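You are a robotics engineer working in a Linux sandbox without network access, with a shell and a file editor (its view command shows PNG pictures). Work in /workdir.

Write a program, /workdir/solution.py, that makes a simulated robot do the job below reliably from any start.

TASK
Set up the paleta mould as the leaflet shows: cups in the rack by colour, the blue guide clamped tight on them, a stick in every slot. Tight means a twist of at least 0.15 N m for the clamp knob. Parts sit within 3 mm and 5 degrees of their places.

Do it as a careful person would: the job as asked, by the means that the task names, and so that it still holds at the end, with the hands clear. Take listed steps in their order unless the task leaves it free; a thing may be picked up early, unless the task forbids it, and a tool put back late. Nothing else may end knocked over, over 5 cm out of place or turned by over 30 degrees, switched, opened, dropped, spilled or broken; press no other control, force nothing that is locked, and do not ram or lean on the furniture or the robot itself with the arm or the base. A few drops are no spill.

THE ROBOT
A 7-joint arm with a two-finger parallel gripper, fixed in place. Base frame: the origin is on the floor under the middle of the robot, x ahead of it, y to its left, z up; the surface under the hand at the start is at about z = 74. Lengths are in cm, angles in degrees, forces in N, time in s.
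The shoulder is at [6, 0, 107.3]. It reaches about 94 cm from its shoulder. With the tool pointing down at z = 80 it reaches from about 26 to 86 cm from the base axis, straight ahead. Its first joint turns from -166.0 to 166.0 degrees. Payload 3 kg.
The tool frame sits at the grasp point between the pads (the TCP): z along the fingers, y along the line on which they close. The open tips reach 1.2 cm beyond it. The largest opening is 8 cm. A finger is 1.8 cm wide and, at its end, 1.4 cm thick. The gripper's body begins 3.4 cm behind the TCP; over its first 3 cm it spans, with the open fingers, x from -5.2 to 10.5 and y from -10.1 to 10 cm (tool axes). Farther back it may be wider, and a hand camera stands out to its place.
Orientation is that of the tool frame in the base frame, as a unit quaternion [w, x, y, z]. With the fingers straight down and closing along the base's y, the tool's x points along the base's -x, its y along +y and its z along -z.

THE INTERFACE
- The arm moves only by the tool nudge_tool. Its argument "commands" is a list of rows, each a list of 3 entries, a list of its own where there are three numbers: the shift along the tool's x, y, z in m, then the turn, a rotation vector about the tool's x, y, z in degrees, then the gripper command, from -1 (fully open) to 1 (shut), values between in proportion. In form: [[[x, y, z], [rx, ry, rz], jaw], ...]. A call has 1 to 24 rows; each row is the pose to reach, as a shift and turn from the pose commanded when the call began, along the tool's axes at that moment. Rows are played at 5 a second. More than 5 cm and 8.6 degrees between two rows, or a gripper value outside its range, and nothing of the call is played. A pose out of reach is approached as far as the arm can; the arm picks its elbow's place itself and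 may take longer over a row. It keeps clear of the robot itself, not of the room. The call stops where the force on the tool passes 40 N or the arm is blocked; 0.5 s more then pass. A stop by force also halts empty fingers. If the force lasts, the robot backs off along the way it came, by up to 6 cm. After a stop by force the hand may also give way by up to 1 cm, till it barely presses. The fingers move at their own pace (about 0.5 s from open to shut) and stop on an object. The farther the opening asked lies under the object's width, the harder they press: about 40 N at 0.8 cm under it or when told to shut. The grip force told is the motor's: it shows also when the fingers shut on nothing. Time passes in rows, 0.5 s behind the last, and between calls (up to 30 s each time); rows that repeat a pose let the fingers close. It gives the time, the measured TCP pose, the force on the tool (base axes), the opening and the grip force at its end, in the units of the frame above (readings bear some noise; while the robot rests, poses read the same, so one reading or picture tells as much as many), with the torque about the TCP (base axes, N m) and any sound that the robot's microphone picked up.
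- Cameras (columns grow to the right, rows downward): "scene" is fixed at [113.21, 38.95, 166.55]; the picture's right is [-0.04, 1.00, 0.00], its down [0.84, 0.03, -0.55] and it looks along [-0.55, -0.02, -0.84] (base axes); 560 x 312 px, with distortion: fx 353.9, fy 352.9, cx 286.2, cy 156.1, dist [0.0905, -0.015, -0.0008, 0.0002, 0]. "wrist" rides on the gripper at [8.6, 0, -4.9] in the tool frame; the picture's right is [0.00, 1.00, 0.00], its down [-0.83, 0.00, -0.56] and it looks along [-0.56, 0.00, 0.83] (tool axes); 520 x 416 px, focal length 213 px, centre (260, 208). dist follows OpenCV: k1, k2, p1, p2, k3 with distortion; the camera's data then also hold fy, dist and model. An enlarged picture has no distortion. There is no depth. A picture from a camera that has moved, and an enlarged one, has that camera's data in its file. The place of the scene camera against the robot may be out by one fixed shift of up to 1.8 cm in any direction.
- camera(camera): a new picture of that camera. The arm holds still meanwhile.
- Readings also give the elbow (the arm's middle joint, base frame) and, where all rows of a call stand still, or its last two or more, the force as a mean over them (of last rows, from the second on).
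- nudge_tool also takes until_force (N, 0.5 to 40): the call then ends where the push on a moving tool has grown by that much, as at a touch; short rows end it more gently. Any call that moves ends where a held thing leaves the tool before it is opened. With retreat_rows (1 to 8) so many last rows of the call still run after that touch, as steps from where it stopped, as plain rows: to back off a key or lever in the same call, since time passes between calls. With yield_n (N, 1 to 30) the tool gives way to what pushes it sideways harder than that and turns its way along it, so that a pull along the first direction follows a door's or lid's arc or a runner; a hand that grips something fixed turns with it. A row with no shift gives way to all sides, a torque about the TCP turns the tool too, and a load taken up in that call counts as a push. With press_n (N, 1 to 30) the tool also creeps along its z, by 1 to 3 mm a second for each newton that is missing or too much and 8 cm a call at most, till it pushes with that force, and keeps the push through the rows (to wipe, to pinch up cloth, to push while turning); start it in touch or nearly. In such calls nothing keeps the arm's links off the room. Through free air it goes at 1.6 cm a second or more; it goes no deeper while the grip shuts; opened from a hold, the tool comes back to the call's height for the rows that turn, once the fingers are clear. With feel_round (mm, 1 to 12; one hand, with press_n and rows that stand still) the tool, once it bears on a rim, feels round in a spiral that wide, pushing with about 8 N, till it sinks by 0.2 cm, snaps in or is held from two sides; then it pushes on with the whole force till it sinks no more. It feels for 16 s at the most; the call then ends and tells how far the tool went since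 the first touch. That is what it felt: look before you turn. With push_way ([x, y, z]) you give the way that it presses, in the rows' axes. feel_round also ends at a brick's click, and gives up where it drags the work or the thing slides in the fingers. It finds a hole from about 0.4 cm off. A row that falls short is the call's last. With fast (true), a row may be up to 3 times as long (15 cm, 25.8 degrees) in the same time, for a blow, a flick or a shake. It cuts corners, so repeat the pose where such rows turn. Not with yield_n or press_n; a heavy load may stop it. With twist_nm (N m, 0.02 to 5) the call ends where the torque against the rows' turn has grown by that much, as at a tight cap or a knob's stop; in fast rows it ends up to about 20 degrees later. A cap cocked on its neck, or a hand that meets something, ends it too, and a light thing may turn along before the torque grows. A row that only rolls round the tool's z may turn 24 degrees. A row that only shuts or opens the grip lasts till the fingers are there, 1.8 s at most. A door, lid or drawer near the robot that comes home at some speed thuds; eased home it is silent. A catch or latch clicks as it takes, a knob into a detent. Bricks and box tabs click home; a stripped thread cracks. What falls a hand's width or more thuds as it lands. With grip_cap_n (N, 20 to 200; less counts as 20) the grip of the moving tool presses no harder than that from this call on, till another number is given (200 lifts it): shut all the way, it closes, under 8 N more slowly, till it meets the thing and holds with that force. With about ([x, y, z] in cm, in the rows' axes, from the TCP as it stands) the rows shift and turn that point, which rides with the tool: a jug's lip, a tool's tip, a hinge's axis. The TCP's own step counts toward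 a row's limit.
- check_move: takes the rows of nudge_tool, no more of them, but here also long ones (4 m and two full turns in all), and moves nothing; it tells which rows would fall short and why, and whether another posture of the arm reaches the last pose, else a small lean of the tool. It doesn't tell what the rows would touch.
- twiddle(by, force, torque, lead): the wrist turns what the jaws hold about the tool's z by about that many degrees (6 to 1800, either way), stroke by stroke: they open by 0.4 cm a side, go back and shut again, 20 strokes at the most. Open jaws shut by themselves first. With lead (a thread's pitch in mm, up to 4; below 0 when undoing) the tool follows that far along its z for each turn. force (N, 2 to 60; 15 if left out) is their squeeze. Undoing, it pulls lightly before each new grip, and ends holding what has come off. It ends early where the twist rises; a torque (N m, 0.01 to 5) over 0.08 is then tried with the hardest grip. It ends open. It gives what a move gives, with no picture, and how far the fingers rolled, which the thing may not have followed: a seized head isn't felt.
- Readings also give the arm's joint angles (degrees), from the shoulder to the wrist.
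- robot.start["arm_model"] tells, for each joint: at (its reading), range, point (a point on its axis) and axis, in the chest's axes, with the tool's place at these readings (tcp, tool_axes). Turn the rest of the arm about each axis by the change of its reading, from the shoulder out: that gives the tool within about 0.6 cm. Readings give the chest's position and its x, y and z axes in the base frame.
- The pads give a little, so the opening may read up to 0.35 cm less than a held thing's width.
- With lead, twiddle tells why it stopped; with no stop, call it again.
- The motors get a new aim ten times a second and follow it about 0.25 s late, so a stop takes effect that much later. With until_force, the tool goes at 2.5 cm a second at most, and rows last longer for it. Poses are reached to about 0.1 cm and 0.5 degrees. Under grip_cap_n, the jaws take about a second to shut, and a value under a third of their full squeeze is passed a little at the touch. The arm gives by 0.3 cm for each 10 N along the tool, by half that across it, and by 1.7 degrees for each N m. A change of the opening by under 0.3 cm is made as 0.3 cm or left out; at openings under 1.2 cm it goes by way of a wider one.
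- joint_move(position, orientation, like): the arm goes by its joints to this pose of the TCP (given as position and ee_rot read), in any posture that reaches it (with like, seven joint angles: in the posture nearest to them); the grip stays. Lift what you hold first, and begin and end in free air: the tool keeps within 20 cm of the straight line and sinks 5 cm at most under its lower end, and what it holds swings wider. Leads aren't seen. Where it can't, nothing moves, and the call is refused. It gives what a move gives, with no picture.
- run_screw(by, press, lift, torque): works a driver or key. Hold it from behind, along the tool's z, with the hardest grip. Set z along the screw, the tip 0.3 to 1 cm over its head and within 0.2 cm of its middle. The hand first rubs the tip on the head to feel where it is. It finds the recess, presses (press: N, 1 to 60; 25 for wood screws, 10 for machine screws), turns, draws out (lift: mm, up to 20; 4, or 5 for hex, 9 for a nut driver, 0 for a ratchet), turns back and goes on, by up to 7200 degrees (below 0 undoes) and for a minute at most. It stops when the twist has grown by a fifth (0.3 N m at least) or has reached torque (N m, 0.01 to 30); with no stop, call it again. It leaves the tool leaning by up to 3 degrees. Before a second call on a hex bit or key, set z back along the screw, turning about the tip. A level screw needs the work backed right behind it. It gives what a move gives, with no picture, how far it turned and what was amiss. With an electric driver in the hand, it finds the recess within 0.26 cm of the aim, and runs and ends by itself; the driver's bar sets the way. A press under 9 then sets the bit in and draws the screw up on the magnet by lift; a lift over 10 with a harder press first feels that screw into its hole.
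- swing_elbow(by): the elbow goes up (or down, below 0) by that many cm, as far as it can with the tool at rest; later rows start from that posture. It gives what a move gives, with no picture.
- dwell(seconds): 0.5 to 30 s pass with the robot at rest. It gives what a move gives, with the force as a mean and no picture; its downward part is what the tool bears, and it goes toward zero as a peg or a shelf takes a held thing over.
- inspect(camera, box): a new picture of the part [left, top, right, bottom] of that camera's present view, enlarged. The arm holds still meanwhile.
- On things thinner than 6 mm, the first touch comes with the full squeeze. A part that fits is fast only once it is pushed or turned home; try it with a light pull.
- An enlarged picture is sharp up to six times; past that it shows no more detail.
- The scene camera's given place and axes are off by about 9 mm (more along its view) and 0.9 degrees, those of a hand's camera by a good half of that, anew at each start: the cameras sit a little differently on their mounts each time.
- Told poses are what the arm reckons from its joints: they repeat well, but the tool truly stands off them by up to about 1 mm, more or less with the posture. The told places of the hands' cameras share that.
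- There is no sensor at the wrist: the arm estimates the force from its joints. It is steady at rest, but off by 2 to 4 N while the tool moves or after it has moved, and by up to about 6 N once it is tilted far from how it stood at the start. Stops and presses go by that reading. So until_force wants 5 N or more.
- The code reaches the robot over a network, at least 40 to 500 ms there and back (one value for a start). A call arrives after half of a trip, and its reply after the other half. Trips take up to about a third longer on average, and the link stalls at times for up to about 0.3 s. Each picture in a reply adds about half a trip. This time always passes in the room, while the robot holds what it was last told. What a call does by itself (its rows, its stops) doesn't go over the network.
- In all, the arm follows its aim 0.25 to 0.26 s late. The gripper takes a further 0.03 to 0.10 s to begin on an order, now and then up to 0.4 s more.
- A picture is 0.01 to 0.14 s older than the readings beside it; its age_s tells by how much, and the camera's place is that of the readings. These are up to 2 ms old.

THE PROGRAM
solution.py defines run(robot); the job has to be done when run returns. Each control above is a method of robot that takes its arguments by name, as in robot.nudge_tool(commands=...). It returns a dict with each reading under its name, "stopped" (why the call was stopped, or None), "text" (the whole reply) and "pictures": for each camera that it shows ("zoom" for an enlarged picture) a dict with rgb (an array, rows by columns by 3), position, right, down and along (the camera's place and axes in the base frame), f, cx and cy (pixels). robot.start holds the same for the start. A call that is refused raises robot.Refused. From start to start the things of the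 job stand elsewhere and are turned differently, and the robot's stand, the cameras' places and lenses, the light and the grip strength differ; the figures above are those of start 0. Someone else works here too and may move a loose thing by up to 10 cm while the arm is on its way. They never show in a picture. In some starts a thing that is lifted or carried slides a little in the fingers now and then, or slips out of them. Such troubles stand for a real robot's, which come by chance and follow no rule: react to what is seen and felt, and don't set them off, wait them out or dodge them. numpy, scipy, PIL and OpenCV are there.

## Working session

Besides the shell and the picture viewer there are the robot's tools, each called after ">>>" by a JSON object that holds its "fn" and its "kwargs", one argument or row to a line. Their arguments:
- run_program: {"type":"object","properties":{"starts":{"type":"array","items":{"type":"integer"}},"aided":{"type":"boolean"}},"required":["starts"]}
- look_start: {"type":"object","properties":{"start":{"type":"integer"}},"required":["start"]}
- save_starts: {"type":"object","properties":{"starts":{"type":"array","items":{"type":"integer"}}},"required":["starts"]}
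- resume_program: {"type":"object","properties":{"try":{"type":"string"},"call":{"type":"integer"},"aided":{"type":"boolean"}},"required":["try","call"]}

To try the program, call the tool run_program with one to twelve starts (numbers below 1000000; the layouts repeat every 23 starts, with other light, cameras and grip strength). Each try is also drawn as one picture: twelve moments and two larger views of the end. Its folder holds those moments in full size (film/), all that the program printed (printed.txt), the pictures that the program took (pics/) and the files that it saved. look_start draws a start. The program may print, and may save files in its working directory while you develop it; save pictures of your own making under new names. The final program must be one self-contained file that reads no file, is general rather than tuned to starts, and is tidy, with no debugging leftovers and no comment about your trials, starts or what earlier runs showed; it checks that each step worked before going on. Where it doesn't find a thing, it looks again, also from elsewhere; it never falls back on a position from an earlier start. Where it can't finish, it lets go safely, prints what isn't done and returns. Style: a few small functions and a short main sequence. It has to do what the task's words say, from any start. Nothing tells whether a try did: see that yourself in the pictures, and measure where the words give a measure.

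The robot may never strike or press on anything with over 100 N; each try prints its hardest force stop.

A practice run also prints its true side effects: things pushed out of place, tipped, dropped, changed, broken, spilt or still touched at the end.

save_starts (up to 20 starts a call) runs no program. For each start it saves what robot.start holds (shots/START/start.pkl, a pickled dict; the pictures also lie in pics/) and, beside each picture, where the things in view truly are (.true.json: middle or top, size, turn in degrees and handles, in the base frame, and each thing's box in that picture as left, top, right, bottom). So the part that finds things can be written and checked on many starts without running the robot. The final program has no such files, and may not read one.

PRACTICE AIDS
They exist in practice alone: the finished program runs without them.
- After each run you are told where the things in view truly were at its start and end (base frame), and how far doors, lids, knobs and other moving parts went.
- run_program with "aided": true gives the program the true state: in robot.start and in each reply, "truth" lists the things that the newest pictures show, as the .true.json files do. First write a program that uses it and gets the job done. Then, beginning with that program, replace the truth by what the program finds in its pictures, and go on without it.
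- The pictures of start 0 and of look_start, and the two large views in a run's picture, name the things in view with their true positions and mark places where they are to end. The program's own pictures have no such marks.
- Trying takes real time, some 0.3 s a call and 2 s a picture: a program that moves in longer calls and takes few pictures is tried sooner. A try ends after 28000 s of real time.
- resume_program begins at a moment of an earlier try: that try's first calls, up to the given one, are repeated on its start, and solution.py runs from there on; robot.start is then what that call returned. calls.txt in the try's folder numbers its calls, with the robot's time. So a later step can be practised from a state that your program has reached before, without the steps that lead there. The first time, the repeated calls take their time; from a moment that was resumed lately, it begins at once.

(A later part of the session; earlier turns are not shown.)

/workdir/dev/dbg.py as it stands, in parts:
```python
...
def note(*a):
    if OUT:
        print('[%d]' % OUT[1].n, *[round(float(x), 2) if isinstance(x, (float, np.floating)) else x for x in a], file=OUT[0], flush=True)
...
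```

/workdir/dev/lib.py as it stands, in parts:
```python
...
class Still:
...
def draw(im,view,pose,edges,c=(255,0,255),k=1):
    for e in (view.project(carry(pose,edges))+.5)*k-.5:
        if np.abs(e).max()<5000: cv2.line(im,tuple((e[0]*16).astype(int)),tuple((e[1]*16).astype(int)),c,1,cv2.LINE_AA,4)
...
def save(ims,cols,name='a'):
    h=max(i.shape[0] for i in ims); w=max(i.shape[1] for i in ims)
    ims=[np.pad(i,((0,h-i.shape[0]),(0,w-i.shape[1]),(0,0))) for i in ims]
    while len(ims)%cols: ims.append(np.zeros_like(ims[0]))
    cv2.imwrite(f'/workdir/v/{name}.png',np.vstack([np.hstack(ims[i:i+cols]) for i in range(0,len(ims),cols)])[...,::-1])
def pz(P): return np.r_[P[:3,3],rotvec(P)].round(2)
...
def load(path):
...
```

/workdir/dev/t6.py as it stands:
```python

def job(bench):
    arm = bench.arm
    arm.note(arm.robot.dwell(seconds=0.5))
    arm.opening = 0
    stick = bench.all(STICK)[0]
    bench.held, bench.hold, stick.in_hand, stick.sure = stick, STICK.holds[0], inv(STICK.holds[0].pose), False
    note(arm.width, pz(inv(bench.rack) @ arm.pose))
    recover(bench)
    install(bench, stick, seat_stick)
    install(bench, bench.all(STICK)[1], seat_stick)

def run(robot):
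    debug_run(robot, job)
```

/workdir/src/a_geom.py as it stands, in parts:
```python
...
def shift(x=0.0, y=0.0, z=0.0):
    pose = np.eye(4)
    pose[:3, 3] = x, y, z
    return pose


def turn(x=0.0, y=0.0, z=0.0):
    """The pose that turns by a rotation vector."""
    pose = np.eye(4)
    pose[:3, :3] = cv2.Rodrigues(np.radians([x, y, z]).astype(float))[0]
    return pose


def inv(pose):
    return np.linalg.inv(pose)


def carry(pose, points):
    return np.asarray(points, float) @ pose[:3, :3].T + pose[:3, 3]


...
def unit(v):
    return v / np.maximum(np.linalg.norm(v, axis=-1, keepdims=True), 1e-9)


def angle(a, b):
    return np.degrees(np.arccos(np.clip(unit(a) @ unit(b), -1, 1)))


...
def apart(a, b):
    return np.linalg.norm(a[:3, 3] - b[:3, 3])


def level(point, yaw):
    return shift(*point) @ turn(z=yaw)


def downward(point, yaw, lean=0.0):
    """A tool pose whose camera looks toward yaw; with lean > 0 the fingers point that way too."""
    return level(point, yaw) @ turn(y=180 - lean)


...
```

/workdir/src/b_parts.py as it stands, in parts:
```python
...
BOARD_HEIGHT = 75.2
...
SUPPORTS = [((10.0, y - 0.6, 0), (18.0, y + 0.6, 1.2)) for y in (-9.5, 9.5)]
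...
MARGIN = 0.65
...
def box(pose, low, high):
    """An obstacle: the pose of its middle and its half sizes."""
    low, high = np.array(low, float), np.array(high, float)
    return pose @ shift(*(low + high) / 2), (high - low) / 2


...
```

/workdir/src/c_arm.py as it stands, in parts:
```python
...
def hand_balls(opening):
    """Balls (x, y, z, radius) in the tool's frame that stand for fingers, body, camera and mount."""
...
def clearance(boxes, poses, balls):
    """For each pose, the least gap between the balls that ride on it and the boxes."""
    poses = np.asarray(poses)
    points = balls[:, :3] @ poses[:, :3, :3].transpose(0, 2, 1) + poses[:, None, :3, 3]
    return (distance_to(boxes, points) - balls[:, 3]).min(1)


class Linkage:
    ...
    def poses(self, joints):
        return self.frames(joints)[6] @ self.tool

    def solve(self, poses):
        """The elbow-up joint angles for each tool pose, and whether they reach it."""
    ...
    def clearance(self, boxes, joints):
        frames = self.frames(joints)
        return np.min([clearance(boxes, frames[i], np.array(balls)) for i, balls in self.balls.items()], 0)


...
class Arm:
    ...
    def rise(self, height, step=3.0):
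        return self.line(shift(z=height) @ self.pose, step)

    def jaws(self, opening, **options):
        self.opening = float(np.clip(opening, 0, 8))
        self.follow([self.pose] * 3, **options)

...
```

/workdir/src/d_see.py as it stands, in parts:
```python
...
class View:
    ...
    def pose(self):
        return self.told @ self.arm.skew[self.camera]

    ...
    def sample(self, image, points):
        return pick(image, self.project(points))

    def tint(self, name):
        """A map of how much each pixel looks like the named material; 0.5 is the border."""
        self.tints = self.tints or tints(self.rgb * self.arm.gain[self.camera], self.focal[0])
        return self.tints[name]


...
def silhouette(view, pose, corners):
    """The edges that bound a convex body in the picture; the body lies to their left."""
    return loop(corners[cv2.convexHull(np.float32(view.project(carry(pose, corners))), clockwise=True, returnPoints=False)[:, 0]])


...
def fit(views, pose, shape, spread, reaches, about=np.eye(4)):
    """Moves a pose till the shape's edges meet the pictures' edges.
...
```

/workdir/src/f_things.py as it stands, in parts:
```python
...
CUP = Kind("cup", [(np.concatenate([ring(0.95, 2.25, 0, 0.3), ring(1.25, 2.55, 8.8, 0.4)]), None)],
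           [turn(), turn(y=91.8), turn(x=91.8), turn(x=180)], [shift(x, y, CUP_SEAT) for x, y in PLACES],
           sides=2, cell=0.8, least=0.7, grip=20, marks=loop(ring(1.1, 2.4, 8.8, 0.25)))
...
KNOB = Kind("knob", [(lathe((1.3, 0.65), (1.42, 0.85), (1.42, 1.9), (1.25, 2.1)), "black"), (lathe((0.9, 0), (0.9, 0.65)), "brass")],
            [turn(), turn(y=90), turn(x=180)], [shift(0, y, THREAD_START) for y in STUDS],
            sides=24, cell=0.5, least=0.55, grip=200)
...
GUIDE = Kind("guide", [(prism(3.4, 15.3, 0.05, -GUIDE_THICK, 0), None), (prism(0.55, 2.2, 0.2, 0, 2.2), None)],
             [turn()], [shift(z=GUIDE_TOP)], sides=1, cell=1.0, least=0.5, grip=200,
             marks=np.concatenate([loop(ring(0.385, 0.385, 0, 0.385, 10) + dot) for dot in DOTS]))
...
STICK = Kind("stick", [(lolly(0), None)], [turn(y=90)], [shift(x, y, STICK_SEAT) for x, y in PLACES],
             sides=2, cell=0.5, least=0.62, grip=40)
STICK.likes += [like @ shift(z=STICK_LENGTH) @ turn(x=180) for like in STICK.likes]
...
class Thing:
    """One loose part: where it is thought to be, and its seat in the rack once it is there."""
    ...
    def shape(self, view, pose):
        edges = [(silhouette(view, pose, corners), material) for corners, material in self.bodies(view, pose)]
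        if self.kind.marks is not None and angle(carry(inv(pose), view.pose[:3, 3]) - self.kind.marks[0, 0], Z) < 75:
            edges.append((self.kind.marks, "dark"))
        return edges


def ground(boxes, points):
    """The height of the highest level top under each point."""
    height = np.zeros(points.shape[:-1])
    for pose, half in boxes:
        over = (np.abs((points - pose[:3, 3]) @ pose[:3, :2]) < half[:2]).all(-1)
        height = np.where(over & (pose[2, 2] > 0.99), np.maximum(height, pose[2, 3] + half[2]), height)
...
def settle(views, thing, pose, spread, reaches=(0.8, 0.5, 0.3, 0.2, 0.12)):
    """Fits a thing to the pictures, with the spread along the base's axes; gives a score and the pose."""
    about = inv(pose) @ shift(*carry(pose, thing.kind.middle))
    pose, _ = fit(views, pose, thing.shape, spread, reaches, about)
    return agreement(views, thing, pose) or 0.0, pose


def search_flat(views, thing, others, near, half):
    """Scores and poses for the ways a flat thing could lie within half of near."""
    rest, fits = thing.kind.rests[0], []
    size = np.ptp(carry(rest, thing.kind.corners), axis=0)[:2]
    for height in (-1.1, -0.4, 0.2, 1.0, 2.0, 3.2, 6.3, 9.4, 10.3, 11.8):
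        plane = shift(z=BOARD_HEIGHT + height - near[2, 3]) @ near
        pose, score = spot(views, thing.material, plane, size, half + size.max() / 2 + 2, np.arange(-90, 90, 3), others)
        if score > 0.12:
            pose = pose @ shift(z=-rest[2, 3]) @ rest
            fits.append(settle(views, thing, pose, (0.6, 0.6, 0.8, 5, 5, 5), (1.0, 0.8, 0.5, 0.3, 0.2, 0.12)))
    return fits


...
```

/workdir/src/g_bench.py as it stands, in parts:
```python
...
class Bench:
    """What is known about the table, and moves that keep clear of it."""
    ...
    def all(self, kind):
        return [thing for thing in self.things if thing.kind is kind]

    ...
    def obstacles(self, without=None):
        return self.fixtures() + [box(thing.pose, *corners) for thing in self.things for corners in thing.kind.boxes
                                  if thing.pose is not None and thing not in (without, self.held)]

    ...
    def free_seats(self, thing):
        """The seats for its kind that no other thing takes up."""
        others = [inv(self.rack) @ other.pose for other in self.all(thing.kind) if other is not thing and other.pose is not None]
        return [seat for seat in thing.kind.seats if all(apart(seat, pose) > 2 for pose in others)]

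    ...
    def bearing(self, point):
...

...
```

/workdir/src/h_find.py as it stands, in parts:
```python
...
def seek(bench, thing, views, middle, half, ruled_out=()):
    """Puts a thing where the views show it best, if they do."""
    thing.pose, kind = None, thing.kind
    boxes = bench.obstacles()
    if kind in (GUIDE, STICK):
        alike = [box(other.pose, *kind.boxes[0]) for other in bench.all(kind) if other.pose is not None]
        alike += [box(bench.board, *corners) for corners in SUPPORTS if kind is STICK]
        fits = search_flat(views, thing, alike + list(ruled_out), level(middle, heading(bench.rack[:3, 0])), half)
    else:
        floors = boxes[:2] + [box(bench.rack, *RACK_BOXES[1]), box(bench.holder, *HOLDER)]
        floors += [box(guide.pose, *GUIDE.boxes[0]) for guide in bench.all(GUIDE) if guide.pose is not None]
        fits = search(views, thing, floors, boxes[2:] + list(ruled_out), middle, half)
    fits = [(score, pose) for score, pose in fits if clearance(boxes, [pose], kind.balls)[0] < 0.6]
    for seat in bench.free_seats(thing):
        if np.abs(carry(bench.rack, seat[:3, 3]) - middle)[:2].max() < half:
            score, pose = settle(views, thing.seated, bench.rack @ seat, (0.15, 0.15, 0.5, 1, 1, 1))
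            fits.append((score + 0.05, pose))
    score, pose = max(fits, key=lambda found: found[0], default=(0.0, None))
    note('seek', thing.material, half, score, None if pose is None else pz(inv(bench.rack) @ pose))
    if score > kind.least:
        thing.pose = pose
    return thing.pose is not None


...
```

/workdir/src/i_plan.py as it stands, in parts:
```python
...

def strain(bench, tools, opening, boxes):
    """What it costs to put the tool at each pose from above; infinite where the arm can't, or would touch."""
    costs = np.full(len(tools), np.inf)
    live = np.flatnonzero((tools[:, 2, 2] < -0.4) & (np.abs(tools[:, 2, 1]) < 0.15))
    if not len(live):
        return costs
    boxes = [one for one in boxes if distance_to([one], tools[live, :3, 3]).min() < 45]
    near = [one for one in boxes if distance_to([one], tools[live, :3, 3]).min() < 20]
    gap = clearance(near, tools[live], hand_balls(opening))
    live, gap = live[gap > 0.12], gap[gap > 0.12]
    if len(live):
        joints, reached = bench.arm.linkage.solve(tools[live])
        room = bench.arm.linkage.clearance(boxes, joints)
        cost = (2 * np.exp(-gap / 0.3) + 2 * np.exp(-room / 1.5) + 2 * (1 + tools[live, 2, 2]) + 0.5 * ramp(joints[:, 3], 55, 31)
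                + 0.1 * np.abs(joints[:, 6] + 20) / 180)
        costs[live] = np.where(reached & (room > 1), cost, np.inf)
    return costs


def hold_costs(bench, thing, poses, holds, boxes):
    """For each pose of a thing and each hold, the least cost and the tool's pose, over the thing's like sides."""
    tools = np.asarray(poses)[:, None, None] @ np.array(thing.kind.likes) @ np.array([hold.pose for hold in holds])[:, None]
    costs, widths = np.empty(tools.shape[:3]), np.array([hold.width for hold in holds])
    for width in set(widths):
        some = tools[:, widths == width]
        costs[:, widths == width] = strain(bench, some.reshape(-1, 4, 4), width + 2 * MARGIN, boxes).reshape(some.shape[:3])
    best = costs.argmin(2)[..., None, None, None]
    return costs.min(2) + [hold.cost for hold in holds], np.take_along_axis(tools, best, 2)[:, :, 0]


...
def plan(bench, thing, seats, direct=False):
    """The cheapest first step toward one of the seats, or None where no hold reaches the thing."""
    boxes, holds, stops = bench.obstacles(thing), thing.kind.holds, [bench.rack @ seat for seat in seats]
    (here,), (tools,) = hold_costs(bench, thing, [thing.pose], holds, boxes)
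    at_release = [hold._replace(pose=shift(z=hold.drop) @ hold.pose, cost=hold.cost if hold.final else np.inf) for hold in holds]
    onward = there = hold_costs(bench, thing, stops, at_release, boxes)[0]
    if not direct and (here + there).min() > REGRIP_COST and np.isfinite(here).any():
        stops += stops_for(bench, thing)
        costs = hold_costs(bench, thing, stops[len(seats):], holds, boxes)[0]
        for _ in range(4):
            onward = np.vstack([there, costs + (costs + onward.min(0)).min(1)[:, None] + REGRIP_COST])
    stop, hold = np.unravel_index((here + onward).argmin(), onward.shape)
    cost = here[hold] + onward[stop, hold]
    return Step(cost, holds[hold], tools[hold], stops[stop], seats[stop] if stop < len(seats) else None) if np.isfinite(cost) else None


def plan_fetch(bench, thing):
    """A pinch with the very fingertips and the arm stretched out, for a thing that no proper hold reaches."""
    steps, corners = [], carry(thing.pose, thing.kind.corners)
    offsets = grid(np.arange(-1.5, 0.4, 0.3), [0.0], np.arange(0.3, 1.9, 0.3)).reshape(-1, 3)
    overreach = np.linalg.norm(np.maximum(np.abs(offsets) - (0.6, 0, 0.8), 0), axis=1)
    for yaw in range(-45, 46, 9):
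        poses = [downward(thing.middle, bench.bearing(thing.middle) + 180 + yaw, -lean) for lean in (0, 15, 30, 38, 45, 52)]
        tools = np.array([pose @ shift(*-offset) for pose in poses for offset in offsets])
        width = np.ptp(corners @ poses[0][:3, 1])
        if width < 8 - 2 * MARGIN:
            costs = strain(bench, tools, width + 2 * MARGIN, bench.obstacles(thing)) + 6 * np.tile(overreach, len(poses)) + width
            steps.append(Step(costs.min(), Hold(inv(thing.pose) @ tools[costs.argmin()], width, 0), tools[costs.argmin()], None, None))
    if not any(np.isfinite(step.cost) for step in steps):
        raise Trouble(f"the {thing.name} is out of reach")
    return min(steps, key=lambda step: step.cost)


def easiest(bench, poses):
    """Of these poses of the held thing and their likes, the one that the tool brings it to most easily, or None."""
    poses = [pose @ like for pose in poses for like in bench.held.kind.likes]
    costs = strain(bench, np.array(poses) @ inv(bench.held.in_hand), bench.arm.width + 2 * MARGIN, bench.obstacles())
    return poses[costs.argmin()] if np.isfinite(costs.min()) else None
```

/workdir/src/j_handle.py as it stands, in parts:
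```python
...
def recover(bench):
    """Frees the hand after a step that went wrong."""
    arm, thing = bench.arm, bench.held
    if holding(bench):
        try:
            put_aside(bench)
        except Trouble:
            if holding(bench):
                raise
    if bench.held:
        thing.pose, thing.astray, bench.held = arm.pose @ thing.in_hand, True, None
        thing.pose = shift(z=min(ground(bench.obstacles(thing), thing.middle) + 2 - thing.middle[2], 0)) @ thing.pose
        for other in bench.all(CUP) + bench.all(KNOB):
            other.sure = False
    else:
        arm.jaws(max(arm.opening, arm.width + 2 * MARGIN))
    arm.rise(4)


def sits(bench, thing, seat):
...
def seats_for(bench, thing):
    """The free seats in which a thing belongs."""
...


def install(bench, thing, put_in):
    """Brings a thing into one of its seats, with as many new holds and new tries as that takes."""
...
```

>>> {"fn": "resume_program", "kwargs": {
  "try": "016_start1",
  "call": 344,
  "aided": true
}}

```text
start 1: the program ran to its end; ended at 699 s after 65 calls; force stops 0; side effects: none; picture: runs/025_start1/film.png
truly, at the start (base frame, cm): red paleta cup middle [60.7, -22.5, 79.6], turned -31.0 degrees; paleta stick middle [62.3, 27.5, 80.9], turned 90.0 degrees; red paleta cup middle [73.0, -34.9, 79.6], turned -136.0 degrees; paleta stick middle [56.3, 27.5, 80.9], turned 90.0 degrees; yellow paleta cup middle [49.6, -17.8, 79.6], turned -135.0 degrees; paleta stick middle [62.3, 31.7, 80.9], turned 90.0 degrees; yellow paleta cup middle [67.9, -17.8, 79.6], turned 161.0 degrees; paleta stick middle [56.3, 31.7, 80.9], turned 90.0 degrees; green paleta cup middle [74.1, -22.7, 79.6], turned 99.0 degrees; paleta stick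 middle [62.3, 35.9, 80.9], turned 90.0 degrees; green paleta cup middle [54.6, -29.5, 79.6], turned -178.0 degrees; paleta stick middle [56.3, 35.9, 80.9], turned 90.0 degrees; purple paleta cup middle [60.5, -15.5, 79.6], turned 90.0 degrees; paleta stick middle [62.3, 40.1, 80.9], turned 90.0 degrees; purple paleta cup middle [60.4, -32.4, 79.6], turned 90.0 degrees; paleta stick middle [56.3, 40.1, 80.9], turned 90.0 degrees
truly, at the end (base frame, cm): red paleta cup middle [59.5, -5.4, 80.1], turned -90.0 degrees; paleta stick middle [46.6, -6.6, 75.4], turned 86.0 degrees; paleta stick middle [62.3, 31.7, 80.9], turned 90.0 degrees; yellow paleta cup middle [59.5, 0.8, 80.1], turned -90.0 degrees; paleta stick middle [56.3, 31.7, 80.9], turned 90.0 degrees; green paleta cup middle [59.6, 7.0, 80.1], turned 90.0 degrees; paleta stick middle [62.3, 35.9, 80.9], turned 90.0 degrees; paleta stick middle [56.3, 35.9, 80.9], turned 90.0 degrees; purple paleta cup middle [59.6, 13.2, 80.1], turned 89.0 degrees; paleta stick middle [62.3, 40.1, 80.9], turned 90.0 degrees; paleta stick middle [56.3, 40.1, 80.9], turned 90.0 degrees; stick guide middle [56.9, 3.9, 86.1], turned 90.0 degrees; clamp knob middle [56.9, -10.2, 86.4], turned 49.0 degrees; clamp knob middle [78.9, 11.4, 76.2], turned -33.0 degrees
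EXC Trouble('the stick is out of reach')
```

```bash
cd /workdir; cut -c1-200 runs/025_start1/out.txt | head -30; cat > dev/o25.py <<'E'
import sys,re; sys.path.insert(0,'/workdir/dev')
from lib import *
def bench_of(run,start):
    L=load(f'runs/{run}/log.pkl'); b=Bench(Still(start)); b.rack,b.leaflet,b.holder=L['rack'],L['leaflet'],L['holder']; b.board=L['rack'] if L.get('board') is None else L['board']
    K={k.name:k for k in (CUP,KNOB,GUIDE,STICK)}
    for k,m,p,d in L['things']:
        t=Thing(K[k],m,p); b.things.append(t)
        if d: t.seat=min(t.kind.seats,key=lambda s:apart(b.rack@s,p))
    return b,L
if __name__=='__main__':
    b,L=bench_of('025_start1',1); t=b.all(STICK)[0]; print(pz(inv(b.rack)@b.leaflet))
    boxes=b.obstacles(t)
    for h in STICK.holds[9:]:
        tools=np.array([t.pose@l@h.pose for l in STICK.likes]); tools=tools[tools[:,2,2]<-.4]
        j,ok=b.arm.linkage.solve(tools)
        per=np.array([clearance([bx],tools,hand_balls(2.3)) for bx in boxes])
        print(round(13.2-h.drop,1),round(angle(h.pose[:3,2],-Z)),per.min(0),per.argmin(0),ok,b.arm.linkage.clearance(boxes,j))
E
python3 dev/o25.py
```

```text
[256] 1.54 [   2.53   -3.18   15.68 -126.53  127.38    0.  ]
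[261] lower False [0.02 0.03 0.08 0.   0.   0.26] [-0.7 -0.5  2.4]
[272] seek stick 7 0.0 None
[272] seek stick 20 0.64 [-5.73 39.45 -0.2   0.19 89.69  0.07]
[282] seek stick 7 0.74 [-2.53 39.3   0.89 -0.28 92.1   2.06]
[282] seek stick 20 0.73 [-3.38 39.58  0.54  1.07 89.64  0.65]
[292] seek stick 7 0.72 [-3.02 39.31  0.77 -0.78 92.03  1.46]
[292] TROUBLE the stick is out of reach [   2.66   33.57   17.35 -131.77  122.42    0.03] 0.0
[294] TROUBLE the stick is out of reach [   2.71   33.63   21.4  -131.73  122.33   -0.18] 1.3
[296] TROUBLE the stick is out of reach [   2.68   33.57   25.39 -131.81  122.41   -0.18] 2.59
[298] TROUBLE the stick is out of reach [   2.73   33.54   29.37 -131.81  122.41    0.  ] 3.89
[300] TROUBLE the stick is out of reach [   2.73   33.65   33.32 -131.81  122.41    0.  ] 5.21
[302] TROUBLE the stick is out of reach [   2.71   33.62   37.32 -131.81  122.41    0.  ] 6.51
[304] TROUBLE the stick is out of reach [   2.77   33.61   41.35 -131.81  122.41   -0.18] 7.8
[306] TROUBLE the stick is out of reach [   2.76   33.57   45.31 -131.81  122.41   -0.18] 7.8
[308] TROUBLE the stick is out of reach [   2.78   33.58   49.35 -131.81  122.41    0.  ] 7.8
[310] TROUBLE the stick is out of reach [   2.75   33.57   53.4  -131.73  122.33   -0.18] 7.8
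[312]   ! nudge_tool t=688.7 None {'out of reach, approached as far as the arm can': 'row 2 (row 2: the arm is stretched; short by 1.5 cm and 0.0 degrees)'} [59.77, 37.49, 130.92] [27.6, 39.0, 22.8, 2
[312] TROUBLE the stick is out of reach [   2.83   33.6    55.84 -131.73  122.33   -0.18] 7.8
[314]   ! nudge_tool t=691.0 None {'out of reach, approached as far as the arm can': 'row 1 (row 1: the arm is stretched; short by 1.9 cm and 0.0 degrees)'} [59.67, 37.41, 130.99] [27.6, 38.9, 22.8, 2
[314] TROUBLE the stick is out of reach [   2.73   33.52   55.91 -131.81  122.41   -0.18] 7.8
[316]   ! nudge_tool t=693.3 None {'out of reach, approached as far as the arm can': 'row 1 (row 1: the arm is stretched; short by 1.8 cm and 0.0 degrees)'} [59.6, 37.38, 131.18] [27.6, 38.8, 22.8, 25
[316] TROUBLE the stick is out of reach [   2.66   33.49   56.1  -131.73  122.33   -0.18] 7.8
[318]   ! nudge_tool t=695.6 None {'out of reach, approached as far as the arm can': 'row 1 (row 1: the arm is stretched; short by 1.9 cm and 0.0 degrees)'} [59.52, 37.32, 131.25] [26.8, 36.7, 22.1, 2
[318] TROUBLE the stick is out of reach [   2.58   33.43   56.17 -131.73  122.5    -0.18] 7.8
[320]   ! nudge_tool t=698.7 None {'out of reach, approached as far as the arm can': 'row 1 (row 1: the arm is stretched; short by 1.8 cm and 0.0 degrees)'} [59.44, 37.27, 131.43] [27.6, 37.7, 21.5, 2
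[320] Traceback (most recent call last):
  File "solution.py", line 1718, in debug_run
    job(bench)
    ~~~^^^^^^^
[-14.15 -34.18  -1.2    0.     0.    -2.2 ]
1.0 42 [-2.66 -1.76] [19 20] [False  True] [1.41 0.7 ]
1.0 50 [-1.69 -1.94] [19 20] [ True  True] [1.44 0.44]
1.0 58 [-1.87 -2.03] [19 19] [ True  True] [1.32 1.1 ]
1.0 66 [-1.49 -2.37] [20 19] [ True  True] [1.94 2.35]
1.0 90 [-1.11  0.13] [18 12] [ True  True] [3.34 3.77]
3.0 42 [-2.62 -2.34] [19 18] [False  True] [0.34 2.37]
3.0 50 [-1.83 -2.  ] [19 20] [ True  True] [2.93 1.58]
3.0 58 [-2.52 -1.55] [19 20] [ True  True] [2.25 1.48]
3.0 66 [-1.28 -1.13] [12 12] [ True  True] [2.14 2.06]
3.0 90 [-2.46 -1.34] [18 21] [ True  True] [3.17 3.16]
5.0 42 [-1.22 -2.23] [12 18] [False  True] [-5.55  4.17]
5.0 50 [-1.63 -2.33] [21 20] [False  True] [-5.24  3.09]
5.0 58 [-2.45 -2.65] [19 18] [ True  True] [3.57 2.42]
5.0 66 [-2.15 -1.42] [19 20] [ True  True] [2.89 2.31]
5.0 90 [-1.24 -2.3 ] [12 19] [ True  True] [3.48 3.04]
7.0 42 [-1.26 -1.24] [12 12] [False  True] [14.74  6.05]
7.0 50 [-1.18 -1.24] [12 12] [False  True] [6.04 4.78]
7.0 58 [-1.18 -2.04] [12 18] [False  True] [-1.56  3.74]
7.0 66 [-1.47 -2.38] [21 20] [ True  True] [4.05 3.08]
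7.0 90 [-1.19 -1.21] [12 12] [ True  True] [3.19 3.39]
8.7 42 [-1.13 -1.29] [12 12] [False  True] [-5.81  7.68]
8.7 50 [-1.13 -1.28] [12 12] [False  True] [15.46  6.29]
8.7 58 [-1.14 -1.28] [12 12] [False  True] [-6.47  5.06]
8.7 66 [-1.14 -1.34] [12 18] [ True  True] [5.25 4.05]
8.7 90 [-2.63 -1.26] [19 12] [ True  True] [3.03 3.36]
10.4 42 [-0.93 -1.29] [12 12] [False  True] [-7.3   9.32]
10.4 50 [-1.09 -1.28] [12 12] [False  True] [9.29 7.86]
10.4 58 [-1.09 -1.29] [12 12] [False  True] [7.87 6.47]
10.4 66 [-1.1  -1.29] [12 12] [False  True] [-4.38  5.22]
10.4 90 [-1.15 -2.66] [21 18] [ True  True] [3.2  3.17]
```

```bash
cd /workdir; cat > dev/o26.py <<'E'
import sys,re; sys.path.insert(0,'/workdir/dev')
from o25 import *
b,L=bench_of('025_start1',1); t=b.all(STICK)[0]
M=load('runs/024_start1/log.pkl'); p=np.array(M['p']['centre'])
ims=[]
for name,views,mid in (('false',L['located'][-3:],t.middle),('falsewide',L['around'][-3:],t.middle),('true',M['close'][3:],p),('truewide',M['wide'][3:],p),('truefar',M['wide'][:3],p)):
    t.pose=None
    alike = [box(o.pose, *STICK.boxes[0]) for o in b.all(STICK) if o.pose is not None]+[box(b.board,*c) for c in SUPPORTS]
    fits=search_flat(views,t,alike,level(mid,0),7 if name in('false','true') else 20); last=0
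    for sc,pose in sorted(fits,key=lambda f:-f[0]):
        if abs(sc-last)<.005 or sc<.55: continue
        last=sc
        ends=lambda v,P:[(silhouette(v,P,STICK.corners)[np.linalg.norm(np.diff(silhouette(v,P,STICK.corners),axis=1)[:,0],axis=1)<1],'any')]
        tips=[np.mean([v.sample(v.tint('stick'),carry(pose,np.array([[0,0,z],[0,0,z+.1]]))).mean() for v in views]) for z in (-.8,.6,10.7,12.1)]
        print(name,round(sc,2),pz(inv(b.rack)@pose),round(fit(views,pose,t.shape,(.01,)*6,(.12,))[1],2),round(fit(views,pose,ends,(.01,)*6,(.12,))[1],2),np.array(tips),clearance(b.obstacles(),[shift(z=-.5)@pose],STICK.balls))
    if name=='false':
        sc,pose=max(fits,key=lambda f:f[0])
        for v in views:
            im=big(v,.6); draw(im,v,pose,silhouette(v,pose,STICK.corners),k=.6); ims.append(im)
save(ims,3)
E
python3 dev/o26.py; grep pocket runs/025_start1/out.txt | head
```

```text
false 0.72 [-3.02 39.32  0.76 -0.53 92.    1.67] 0.23 0.08 [0.63 1.   1.   0.33] [-0.24]
false 0.71 [-4.8  39.46 -0.28  0.76 86.13  1.77] 0.26 0.16 [0.42 0.7  1.   1.  ] [-0.53]
false 0.67 [ -1.76  40.63   2.95  69.42  68.85 -68.85] 0.25 0.22 [0.   0.53 0.67 0.36] [-0.65]
false 0.6 [-6.24 38.13 10.48  0.28 91.26  0.6 ] 0.28 0.16 [0.   0.27 0.16 0.02] [1.18]
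false 0.59 [-4.1  37.77  2.93 -3.28 90.06 -3.24] 0.4 0.27 [0.05 0.22 1.   0.05] [-0.42]
false 0.59 [-5.54 38.67  6.21 -0.09 90.08 -0.01] 0.31 0.23 [0.33 0.52 0.33 0.  ] [1.69]
false 0.57 [ -8.35  41.87  12.38  25.09  88.51 -24.82] 0.22 0.22 [0.   0.33 0.18 0.11] [0.48]
falsewide 0.7 [-3.09 39.58  0.45  0.9  90.05  0.67] 0.38 0.26 [0.53 1.   1.   0.38] [-0.17]
falsewide 0.68 [ 0.15 39.58  0.52  1.8  93.75  0.53] 0.42 0.3 [0.84 0.68 0.39 0.03] [-0.57]
falsewide 0.67 [ -1.79  38.32   2.99  70.1   68.12 -68.03] 0.47 0.39 [0.58 1.   1.   0.67] [-0.62]
falsewide 0.59 [-19.69  56.94  11.51  43.14  84.68 -41.59] 0.63 0.15 [0.79 0.79 0.29 0.33] [11.67]
falsewide 0.57 [ 9.74 60.28 -1.13  1.49 89.59  0.83] 0.54 0.35 [0.69 0.88 0.93 0.79] [-0.22]
true 0.84 [-16.05 -10.14  -0.42   2.62  84.3   -4.07] 0.67 0.66 [0.   1.   1.   0.33] [-0.41]
true 0.66 [-13.82 -12.88  -0.71  71.06  67.66 -70.46] 0.56 0.31 [0.   0.58 0.77 0.58] [-0.11]
true 0.56 [-15.46 -21.08   1.99 -63.02  72.89  63.43] 0.12 0.18 [0.47 0.46 0.33 0.33] [-0.47]
truewide 0.85 [-16.05 -10.15  -0.38   2.67  84.42  -3.86] 0.94 0.83 [0.   1.   1.   0.67] [-0.38]
truewide 0.75 [ -4.7   -0.82   6.23  77.63  55.12 -54.84] 0.59 0.21 [0.24 0.73 0.65 0.04] [-0.6]
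truewide 0.72 [  2.97 -18.39  11.99  -2.1   90.07   1.67] 0.55 0.7 [0.   0.33 0.42 0.13] [2.95]
truewide 0.68 [-15.23 -26.26   2.23 -68.88  69.02  65.72] 0.47 0.26 [0.71 0.73 0.86 0.69] [-0.44]
truewide 0.63 [-15.24 -14.69   3.64  70.69  68.02 -71.05] 0.49 0.19 [0.35 0.66 0.47 0.45] [-0.4]
truewide 0.62 [-14.33 -25.56  -0.64 -68.8   70.22  66.22] 0.62 0.32 [0.71 0.72 0.73 0.44] [-0.23]
truewide 0.57 [-20.52 -25.61   9.9  -65.74  70.1   68.76] 0.5 0.15 [0.24 0.43 0.27 0.1 ] [-0.34]
truefar 0.87 [-16.04 -10.18  -0.27   3.12  84.63  -3.29] 0.96 0.91 [0.   1.   1.   0.36] [-0.38]
truefar 0.7 [-15.18  -9.23   5.45   2.26  86.47  -3.85] 0.41 0.51 [0.   0.62 0.52 0.  ] [-0.68]
truefar 0.68 [-19.89 -27.35  11.78 -68.22  68.7   65.72] 0.46 0.47 [0.45 0.73 0.64 0.3 ] [0.04]
truefar 0.66 [-14.62  -8.51   9.22   4.24  92.03  -4.12] 0.34 0.55 [0.   0.64 0.   0.  ] [-0.55]
truefar 0.62 [-15.84  -8.3    9.61   3.48  87.55  -3.91] 0.28 0.23 [0.   0.   0.03 0.  ] [0.68]
```

View /workdir/v/a.png

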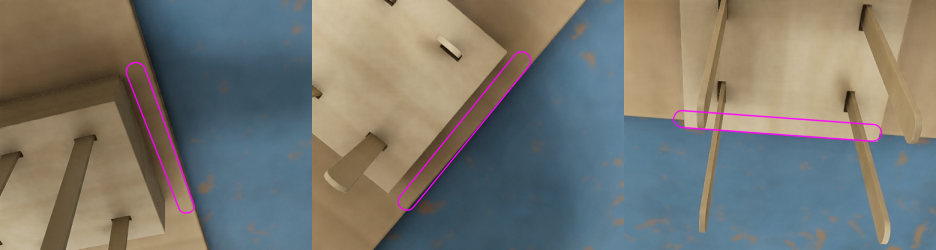

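```bash
cd /workdir; python3 - <<'E'
def sub(f,a,b):
    s=open(f).read(); assert a in s,(f,a); open(f,'w').write(s.replace(a,b,1))
F='src/f_things.py'
sub(F,'''            fits.append(settle(views, thing, pose, (0.6, 0.6, 0.8, 5, 5, 5), (1.0, 0.8, 0.5, 0.3, 0.2, 0.12)))
''','''            score, pose = settle(views, thing, pose, (0.6, 0.6, 0.8, 5, 5, 5), (1.0, 0.8, 0.5, 0.3, 0.2, 0.12))
            fits.append(((score + fit(views, pose, thing.details, [0.01] * 6, [0.12])[1]) / 2, pose))
''')
sub(F,'''        return edges


def ground(''','''        return edges

    def details(self, view, pose):
        """Its short edges alone: those that a mere strip of its colour lacks."""
        return [(edges[np.linalg.norm(edges[:, 1] - edges[:, 0], axis=1) < 1], "any") for edges, _ in self.shape(view, pose)]


def ground(''')
sub(F,"least=0.62, grip=40","least=0.56, grip=40")
sub('src/h_find.py',"clearance(boxes, [pose], kind.balls)[0] < 0.6]","clearance(boxes, [shift(z=-0.6) @ pose], kind.balls)[0] < 0]")
J='src/j_handle.py'
sub(J,'''    else:
        arm.jaws(max(arm.opening, arm.width + 2 * MARGIN))
    arm.rise(4)
''','''    elif arm.opening < 1:
        arm.jaws(arm.width + 2 * MARGIN)
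    if arm.pose[2, 3] < BOARD_HEIGHT + 16:
        arm.rise(4)
''')
sub('dev/t6.py',"    note(arm.width","    arm.width = 0\n    note(arm.width")
E
dev/mk t6 runs/016_start1/sticks.cp
```

```text
call 255
```

>>> {"fn": "resume_program", "kwargs": {
  "try": "016_start1",
  "call": 344
}}

```text
start 1: the program ran to its end; ended at 636 s after 22 calls; force stops 0; side effects: none; picture: runs/026_start1/film.png
truly, at the start (base frame, cm): red paleta cup middle [60.7, -22.5, 79.6], turned -31.0 degrees; paleta stick middle [62.3, 27.5, 80.9], turned 90.0 degrees; red paleta cup middle [73.0, -34.9, 79.6], turned -136.0 degrees; paleta stick middle [56.3, 27.5, 80.9], turned 90.0 degrees; yellow paleta cup middle [49.6, -17.8, 79.6], turned -135.0 degrees; paleta stick middle [62.3, 31.7, 80.9], turned 90.0 degrees; yellow paleta cup middle [67.9, -17.8, 79.6], turned 161.0 degrees; paleta stick middle [56.3, 31.7, 80.9], turned 90.0 degrees; green paleta cup middle [74.1, -22.7, 79.6], turned 99.0 degrees; paleta stick middle [62.3, 35.9, 80.9], turned 90.0 degrees; green paleta cup middle [54.6, -29.5, 79.6], turned -178.0 degrees; paleta stick middle [56.3, 35.9, 80.9], turned 90.0 degrees; purple paleta cup middle [60.5, -15.5, 79.6], turned 90.0 degrees; paleta stick middle [62.3, 40.1, 80.9], turned 90.0 degrees; purple paleta cup middle [60.4, -32.4, 79.6], turned 90.0 degrees; paleta stick middle [56.3, 40.1, 80.9], turned 90.0 degrees
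truly, at the end (base frame, cm): red paleta cup middle [54.3, -5.4, 80.1], turned 90.0 degrees; paleta stick middle [59.5, 0.7, 81.8], turned 90.0 degrees; red paleta cup middle [59.5, -5.4, 80.1], turned -90.0 degrees; paleta stick middle [46.6, -6.6, 75.4], turned 86.0 degrees; yellow paleta cup middle [54.3, 0.8, 80.1], turned -91.0 degrees; paleta stick middle [62.3, 31.7, 80.9], turned 90.0 degrees; yellow paleta cup middle [59.5, 0.8, 80.1], turned -90.0 degrees; paleta stick middle [56.3, 31.7, 80.9], turned 90.0 degrees; green paleta cup middle [59.6, 7.0, 80.1], turned 90.0 degrees; paleta stick middle [62.3, 35.9, 80.9], turned 90.0 degrees; green paleta cup middle [54.3, 7.0, 80.1], turned -90.0 degrees; paleta stick middle [56.3, 35.9, 80.9], turned 90.0 degrees; purple paleta cup middle [59.6, 13.2, 80.1], turned 89.0 degrees; paleta stick middle [62.3, 40.1, 80.9], turned 90.0 degrees; purple paleta cup middle [54.3, 13.3, 80.1], turned -90.0 degrees; paleta stick middle [56.3, 40.1, 80.9], turned 90.0 degrees
EXC Trouble('the stick is out of reach')
```

```bash
cd /workdir; cut -c1-200 runs/026_start1/out.txt | head -60
```

```text
[256] 0 [   2.53   -3.18   15.68 -126.53  127.38    0.  ]
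[267] seek stick 7 0.64 [ 2.33 -3.28  0.75 -0.    0.93 -0.26]
[267] seek stick 20 0.8 [-16.06 -10.17  -0.34   3.52  84.78  -3.06]
[276] seek stick 7 0.77 [-16.05 -10.15  -0.37  -3.05  84.53 -10.17]
[276] TROUBLE the stick is out of reach [-14.67 -14.77  16.89 -69.96 165.71   0.04] 0.0
[277] TROUBLE the stick is out of reach [-14.62 -14.73  16.89 -69.66 165.85   0.  ] 1.3
[277] TROUBLE the stick is out of reach [-14.62 -14.73  16.89 -69.66 165.85   0.  ] 1.3
[277] TROUBLE the stick is out of reach [-14.62 -14.73  16.89 -69.66 165.85   0.  ] 1.3
[277] TROUBLE the stick is out of reach [-14.62 -14.73  16.89 -69.66 165.85   0.  ] 1.3
[277] TROUBLE the stick is out of reach [-14.62 -14.73  16.89 -69.66 165.85   0.  ] 1.3
[277] TROUBLE the stick is out of reach [-14.62 -14.73  16.89 -69.66 165.85   0.  ] 1.3
[277] TROUBLE the stick is out of reach [-14.62 -14.73  16.89 -69.66 165.85   0.  ] 1.3
[277] TROUBLE the stick is out of reach [-14.62 -14.73  16.89 -69.66 165.85   0.  ] 1.3
[277] TROUBLE the stick is out of reach [-14.62 -14.73  16.89 -69.66 165.85   0.  ] 1.3
[277] TROUBLE the stick is out of reach [-14.62 -14.73  16.89 -69.66 165.85   0.  ] 1.3
[277] TROUBLE the stick is out of reach [-14.62 -14.73  16.89 -69.66 165.85   0.  ] 1.3
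[277] TROUBLE the stick is out of reach [-14.62 -14.73  16.89 -69.66 165.85   0.  ] 1.3
[277] TROUBLE the stick is out of reach [-14.62 -14.73  16.89 -69.66 165.85   0.  ] 1.3
[277] Traceback (most recent call last):
  File "solution.py", line 1724, in debug_run
    job(bench)
    ~~~^^^^^^^
  File "solution.py", line 1765, in job
    install(bench, stick, seat_stick)
    ~~~~~~~^^^^^^^^^^^^^^^^^^^^^^^^^^
  File "solution.py", line 1497, in install
    raise Trouble(reason)
<run_path>.Trouble: the stick is out of reach
```

```bash
cd /workdir; sed -i "s/025_start1/026_start1/" dev/o25.py; python3 dev/o25.py | sed -n '1p;4,6p;9,11p;14,16p;19,21p;24,31p'
```

```text
[-14.15 -34.18  -1.2    0.     0.    -2.2 ]
1.0 58 [-0.04 -1.  ] [10  5] [ True False] [2.72 1.45]
1.0 66 [-0.24 -1.14] [10  5] [ True False] [4.47 2.73]
1.0 90 [-1.96 -2.41] [10  5] [ True  True] [-4.23  3.84]
3.0 58 [-0.37  0.11] [5 1] [ True False] [1.96 1.47]
3.0 66 [ 0.37 -0.25] [10 13] [ True False] [3.78 2.05]
3.0 90 [-0.4  -2.28] [10 22] [ True  True] [-3.61  2.07]
5.0 58 [-1.21 -0.08] [13  1] [ True False] [1.68 1.01]
5.0 66 [-0.49 -0.15] [ 5 13] [ True False] [3.06 1.83]
5.0 90 [-0.08 -1.36] [ 1 13] [ True  True] [-2.34  0.33]
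7.0 58 [-2.85 -1.55] [ 5 10] [ True False] [1.31 0.83]
7.0 66 [-2.03 -0.15] [ 5 10] [ True False] [2.65 1.4 ]
7.0 90 [-0.34 -2.67] [ 1 26] [ True  True] [-0.75 -1.42]
8.7 58 [-3.27 -2.98] [27 10] [ True False] [1.35 0.96]
8.7 66 [-2.29 -1.7 ] [ 5 10] [ True False] [2.28 1.03]
8.7 90 [-0.41 -1.83] [26 26] [ True  True] [ 0.78 -2.67]
10.4 42 [-3.96 -2.37] [ 5 11] [ True False] [ 0.37 -0.34]
10.4 50 [-3.65 -1.08] [ 5 11] [ True False] [0.88 0.81]
10.4 58 [-3.74 -1.79] [27 10] [ True False] [1.41 0.94]
10.4 66 [-2.95 -2.85] [27 10] [ True False] [2.27 1.02]
10.4 90 [-1.68 -0.58] [26 10] [ True  True] [ 2.24 -3.7 ]
```

```bash
cd /workdir; python3 - <<'E'
def sub(f,a,b):
    s=open(f).read(); assert a in s,(f,a); open(f,'w').write(s.replace(a,b))
I='src/i_plan.py'
sub(I,'''def strain(bench, tools, opening, boxes):
    """What it costs to put the tool at each pose from above; infinite where the arm can't, or would touch."""
    costs = np.full(len(tools), np.inf)
''','''def strain(bench, thing, tools, width):
    """What it costs to hold a thing with the tool at each pose; infinite where the arm can't, or would touch.

    For a stick the fingertips may graze the ground.
    """
    costs, boxes = np.full(len(tools), np.inf), bench.obstacles(thing)
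    tools = shift(z=0.35 * (thing.kind is STICK)) @ tools
''')
sub(I,"hand_balls(opening))","hand_balls(width + 2 * MARGIN))")
sub(I,"def hold_costs(bench, thing, poses, holds, boxes):","def hold_costs(bench, thing, poses, holds):")
sub(I,"strain(bench, some.reshape(-1, 4, 4), width + 2 * MARGIN, boxes)","strain(bench, thing, some.reshape(-1, 4, 4), width)")
sub(I,"boxes, holds, stops = bench.obstacles(thing), thing.kind.holds, [","holds, stops = thing.kind.holds, [")
sub(I,", holds, boxes)",", holds)"); sub(I,"at_release, boxes)","at_release)")
sub(I,"strain(bench, tools, width + 2 * MARGIN, bench.obstacles(thing))","strain(bench, thing, tools, width)")
sub(I,"strain(bench, np.array(poses) @ inv(bench.held.in_hand), bench.arm.width + 2 * MARGIN, bench.obstacles())","strain(bench, bench.held, np.array(poses) @ inv(bench.held.in_hand), bench.arm.width)")
E
cat > dev/o27.py <<'E'
from o25 import *
b,L=bench_of('026_start1',1); t=b.all(STICK)[0]
s=plan(b,t,seats_for(b,t)) if 0 else plan(b,t,b.free_seats(t))
print(s.cost,13.2-s.hold.drop,angle(s.hold.pose[:3,2],-Z),pz(inv(b.rack)@s.stop),s.seat)
t.pose=s.stop; s=plan(b,t,b.free_seats(t)); print(s.cost,13.2-s.hold.drop,angle(s.hold.pose[:3,2],-Z),pz(inv(b.rack)@s.stop),s.seat is None)
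for seat in STICK.seats:
    s=plan(b,t,[seat]); print(seat[:2,3],s and (round(s.cost,2),13.2-s.hold.drop,angle(s.hold.pose[:3,2],-Z).round()))
b,L=bench_of('021_start2',2); 
for k in b.all(KNOB):
    if not k.done:
        print(np.linalg.norm((k.middle-b.arm.linkage.shoulder)[:2]),plan(b,k,b.free_seats(k)))
        p0=k.pose
        for dr in (0,1,2,2.5):
          for yaw in (0,30,60,90):
            k.pose=shift(*(unit((k.middle-b.arm.linkage.shoulder)*[1,1,0])*dr))@shift(*carry(p0,KNOB.middle))@turn(z=yaw)@shift(*-carry(p0,KNOB.middle))@p0
            try: s=plan_fetch(b,k); print(dr,yaw,round(s.cost,2),round(s.hold.width,2),carry(inv(s.tool),k.middle),angle(s.tool[:3,2],-Z).round(),plan(b,k,b.free_seats(k)) is not None)
            except Trouble as e: print(dr,yaw,e)
E
cd dev; cd ..; PYTHONPATH=dev python3 dev/o27.py
```

```text
Traceback (most recent call last):
  File "/workdir/dev/o27.py", line 1, in <module>
    from o25 import *
  File "/workdir/dev/o25.py", line 2, in <module>
    from lib import *
  File "/workdir/dev/lib.py", line 1, in <module>
    import glob, pickle, json, sys, numpy as np, cv2
ModuleNotFoundError: No module named 'cv2'
```

```bash
cd /workdir; python3 dev/o27.py
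```

```text
12.139525496242374 3.0 65.99999999999999 [ -1.47 -35.6    0.1  -12.78  89.34  12.78] None
3.8175225688988688 8.7 49.999999999999986 [ 2.6  9.3  0.9  0.   0.  -0. ] False
[-2.6 -9.3] (np.float64(3.84), 8.7, np.float64(50.0))
[ 2.6 -9.3] (np.float64(3.83), 8.7, np.float64(50.0))
[-2.6 -3.1] (np.float64(3.86), 8.7, np.float64(50.0))
[ 2.6 -3.1] (np.float64(3.82), 8.7, np.float64(50.0))
[-2.6  3.1] (np.float64(3.85), 8.7, np.float64(50.0))
[2.6 3.1] (np.float64(3.82), 8.7, np.float64(50.0))
[-2.6  9.3] (np.float64(3.82), 8.7, np.float64(50.0))
[2.6 9.3] (np.float64(3.82), 8.7, np.float64(50.0))
88.42460478330752 None
0 0 the knob is out of reach
0 30 the knob is out of reach
0 60 the knob is out of reach
0 90 the knob is out of reach
1 0 the knob is out of reach
1 30 the knob is out of reach
1 60 the knob is out of reach
1 90 the knob is out of reach
2 0 the knob is out of reach
2 30 the knob is out of reach
2 60 the knob is out of reach
2 90 the knob is out of reach
2.5 0 the knob is out of reach
2.5 30 the knob is out of reach
2.5 60 the knob is out of reach
2.5 90 the knob is out of reach
```

```bash
cd /workdir; cat > dev/o28.py <<'E'
from o25 import *
b,L=bench_of('021_start2',2); k=[k for k in b.all(KNOB) if not k.done][0]; boxes=b.obstacles(k)
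print(k.middle,b.arm.linkage.shoulder,b.arm.linkage.range.T,carry(inv(b.rack),b.arm.linkage.shoulder))
for lean in (38,45,52):
  for off in ((-.9,0,.9),(-.9,0,1.2),(-.6,0,1.5),(-1.2,0,1.2),(0,0,1.2),(0,0,1.8)):
    tool=downward(k.middle,b.bearing(k.middle)+180,-lean)@shift(*-np.array(off))
    j,ok=b.arm.linkage.solve([tool]); per=np.array([clearance([bx],[tool],hand_balls(4.1)) for bx in boxes])
    print(lean,off,round(np.hypot(*(tool[:2,3]-b.arm.linkage.shoulder[:2])),1),round(tool[2,3],1),ok,j[0].round(),round(apart(b.arm.linkage.poses(j)[0],tool),2),per.min().round(2),per.argmin(),b.arm.linkage.clearance(boxes,j))
E
python3 dev/o28.py
```

```text
[40.67 81.34 75.26] [  6.    -0.01 107.31] [[-164.  -99. -164.    6. -164.  -33. -209.]
 [ 164.   99.  164.  174.  164.  179.  119.]] [-57.81   2.03  32.19]
38 (-0.9, 0, 0.9) 88.6 76.5 [ True] [  67.   86.    0.   36.   -0.   20. -180.] 0.0 1.22 1 [-4.09]
38 (-0.9, 0, 1.2) 88.4 76.8 [ True] [  67.   84.    0.   40.   -0.   18. -180.] 0.0 1.24 1 [-3.8]
38 (-0.6, 0, 1.5) 88.0 76.8 [ True] [  67.   81.    0.   45.   -0.   16. -180.] 0.0 0.94 1 [-3.7]
38 (-1.2, 0, 1.2) 88.6 76.9 [ True] [  67.   85.    0.   37.   -0.   19. -180.] 0.0 1.53 1 [-3.75]
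38 (0, 0, 1.2) 87.7 76.2 [ True] [  67.   81.    0.   46.   -0.   15. -180.] 0.0 0.39 1 [-4.31]
38 (0, 0, 1.8) 87.3 76.7 [ True] [  67.   79.    0.   50.   -0.   13. -180.] 0.0 0.39 1 [-3.79]
45 (-0.9, 0, 0.9) 88.4 76.5 [ True] [  67.   84.    0.   44.   -0.    7. -180.] 0.0 1.13 1 [-4.5]
45 (-0.9, 0, 1.2) 88.2 76.7 [ True] [  67.   83.    0.   46.   -0.    6. -180.] 0.0 1.13 1 [-4.3]
45 (-0.6, 0, 1.5) 87.8 76.7 [ True] [  67.   81.    0.   50.   -0.    4. -180.] 0.0 0.85 1 [-3.89]
45 (-1.2, 0, 1.2) 88.4 77.0 [ True] [  67.   83.    0.   45.   -0.    7. -180.] 0.0 1.42 1 [-4.5]
45 (0, 0, 1.2) 87.6 76.1 [ True] [  67.   82.    0.   50.   -0.    4. -180.] 0.0 0.26 1 [-3.68]
45 (0, 0, 1.8) 87.2 76.5 [ True] [  67.   79.    0.   54.   -0.    2. -180.] 0.0 0.26 1 [-3.26]
52 (-0.9, 0, 0.9) 88.3 76.5 [ True] [  67.   86.    0.   45.   -0.   -3. -180.] 0.0 0.26 1 [-3.93]
52 (-0.9, 0, 1.2) 88.0 76.7 [ True] [  67.   85.    0.   47.   -0.   -4. -180.] 0.0 0.45 1 [-4.15]
52 (-0.6, 0, 1.5) 87.6 76.7 [ True] [  67.   83.    0.   51.    1.   -6. -181.] 0.0 0.39 1 [-4.58]
52 (-1.2, 0, 1.2) 88.2 76.9 [ True] [  67.   85.    0.   47.   -0.   -3. -180.] 0.0 0.68 1 [-3.98]
52 (0, 0, 1.2) 87.5 76.0 [ True] [  67.   84.    0.   50.    2.   -6. -182.] 0.0 -0.26 1 [-4.71]
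52 (0, 0, 1.8) 87.0 76.4 [ True] [  67.   82.    0.   54.    0.   -8. -180.] 0.0 0.11 1 [-4.89]
```

```bash
cd /workdir; python3 - <<'E'
def sub(f,a,b):
    s=open(f).read(); assert a in s,(f,a); open(f,'w').write(s.replace(a,b))
sub('dev/t6.py',"    recover(bench)\n","    recover(bench)\n    stick.pose = bench.rack @ shift(-8, -10, 1) @ turn(y=90)\n    other = bench.all(STICK)[1]; other.seat = STICK.seats[3]; other.pose = bench.rack @ other.seat\n")
sub('dev/t6.py',"    install(bench, bench.all(STICK)[1], seat_stick)","    bench.all(STICK)[2].sure = False\n    install(bench, bench.all(STICK)[2], seat_stick)")
E
dev/mk t6 runs/016_start1/sticks.cp
```

```text
call 255
```

>>> {"fn": "resume_program", "kwargs": {
  "try": "016_start1",
  "call": 344
}}

```text
start 1: the program ran to its end; ended at 804 s after 147 calls; force stops 0; side effects: none; picture: runs/027_start1/film.png
truly, at the start (base frame, cm): red paleta cup middle [60.7, -22.5, 79.6], turned -31.0 degrees; paleta stick middle [62.3, 27.5, 80.9], turned 90.0 degrees; red paleta cup middle [73.0, -34.9, 79.6], turned -136.0 degrees; paleta stick middle [56.3, 27.5, 80.9], turned 90.0 degrees; yellow paleta cup middle [49.6, -17.8, 79.6], turned -135.0 degrees; paleta stick middle [62.3, 31.7, 80.9], turned 90.0 degrees; yellow paleta cup middle [67.9, -17.8, 79.6], turned 161.0 degrees; paleta stick middle [56.3, 31.7, 80.9], turned 90.0 degrees; green paleta cup middle [74.1, -22.7, 79.6], turned 99.0 degrees; paleta stick middle [62.3, 35.9, 80.9], turned 90.0 degrees; green paleta cup middle [54.6, -29.5, 79.6], turned -178.0 degrees; paleta stick middle [56.3, 35.9, 80.9], turned 90.0 degrees; purple paleta cup middle [60.5, -15.5, 79.6], turned 90.0 degrees; paleta stick middle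 [62.3, 40.1, 80.9], turned 90.0 degrees; purple paleta cup middle [60.4, -32.4, 79.6], turned 90.0 degrees; paleta stick middle [56.3, 40.1, 80.9], turned 90.0 degrees
truly, at the end (base frame, cm): red paleta cup middle [59.5, -5.4, 80.1], turned -90.0 degrees; paleta stick middle [59.6, 13.4, 81.8], turned -91.0 degrees; paleta stick middle [62.3, 31.7, 80.9], turned 90.0 degrees; yellow paleta cup middle [59.5, 0.8, 80.1], turned -90.0 degrees; paleta stick middle [56.3, 31.7, 80.9], turned 90.0 degrees; green paleta cup middle [59.6, 7.0, 80.1], turned 90.0 degrees; paleta stick middle [62.3, 35.9, 80.9], turned 90.0 degrees; paleta stick middle [56.3, 35.9, 80.9], turned 90.0 degrees; purple paleta cup middle [59.6, 13.2, 80.1], turned 89.0 degrees; paleta stick middle [62.3, 40.1, 80.9], turned 90.0 degrees; paleta stick middle [56.3, 40.1, 80.9], turned 90.0 degrees; stick guide middle [56.9, 3.9, 86.1], turned 90.0 degrees; clamp knob middle [56.9, -10.2, 86.4], turned 49.0 degrees; clamp knob middle [78.9, 11.4, 76.2], turned -33.0 degrees; paleta rack middle [57.0, 4.0, 81.0], turned 90.0 degrees; paleta work board middle [62.5, 4.0, 76.1], turned 90.0 degrees
EXC TypeError("can't multiply sequence by non-int of type 'numpy.bool'")
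```

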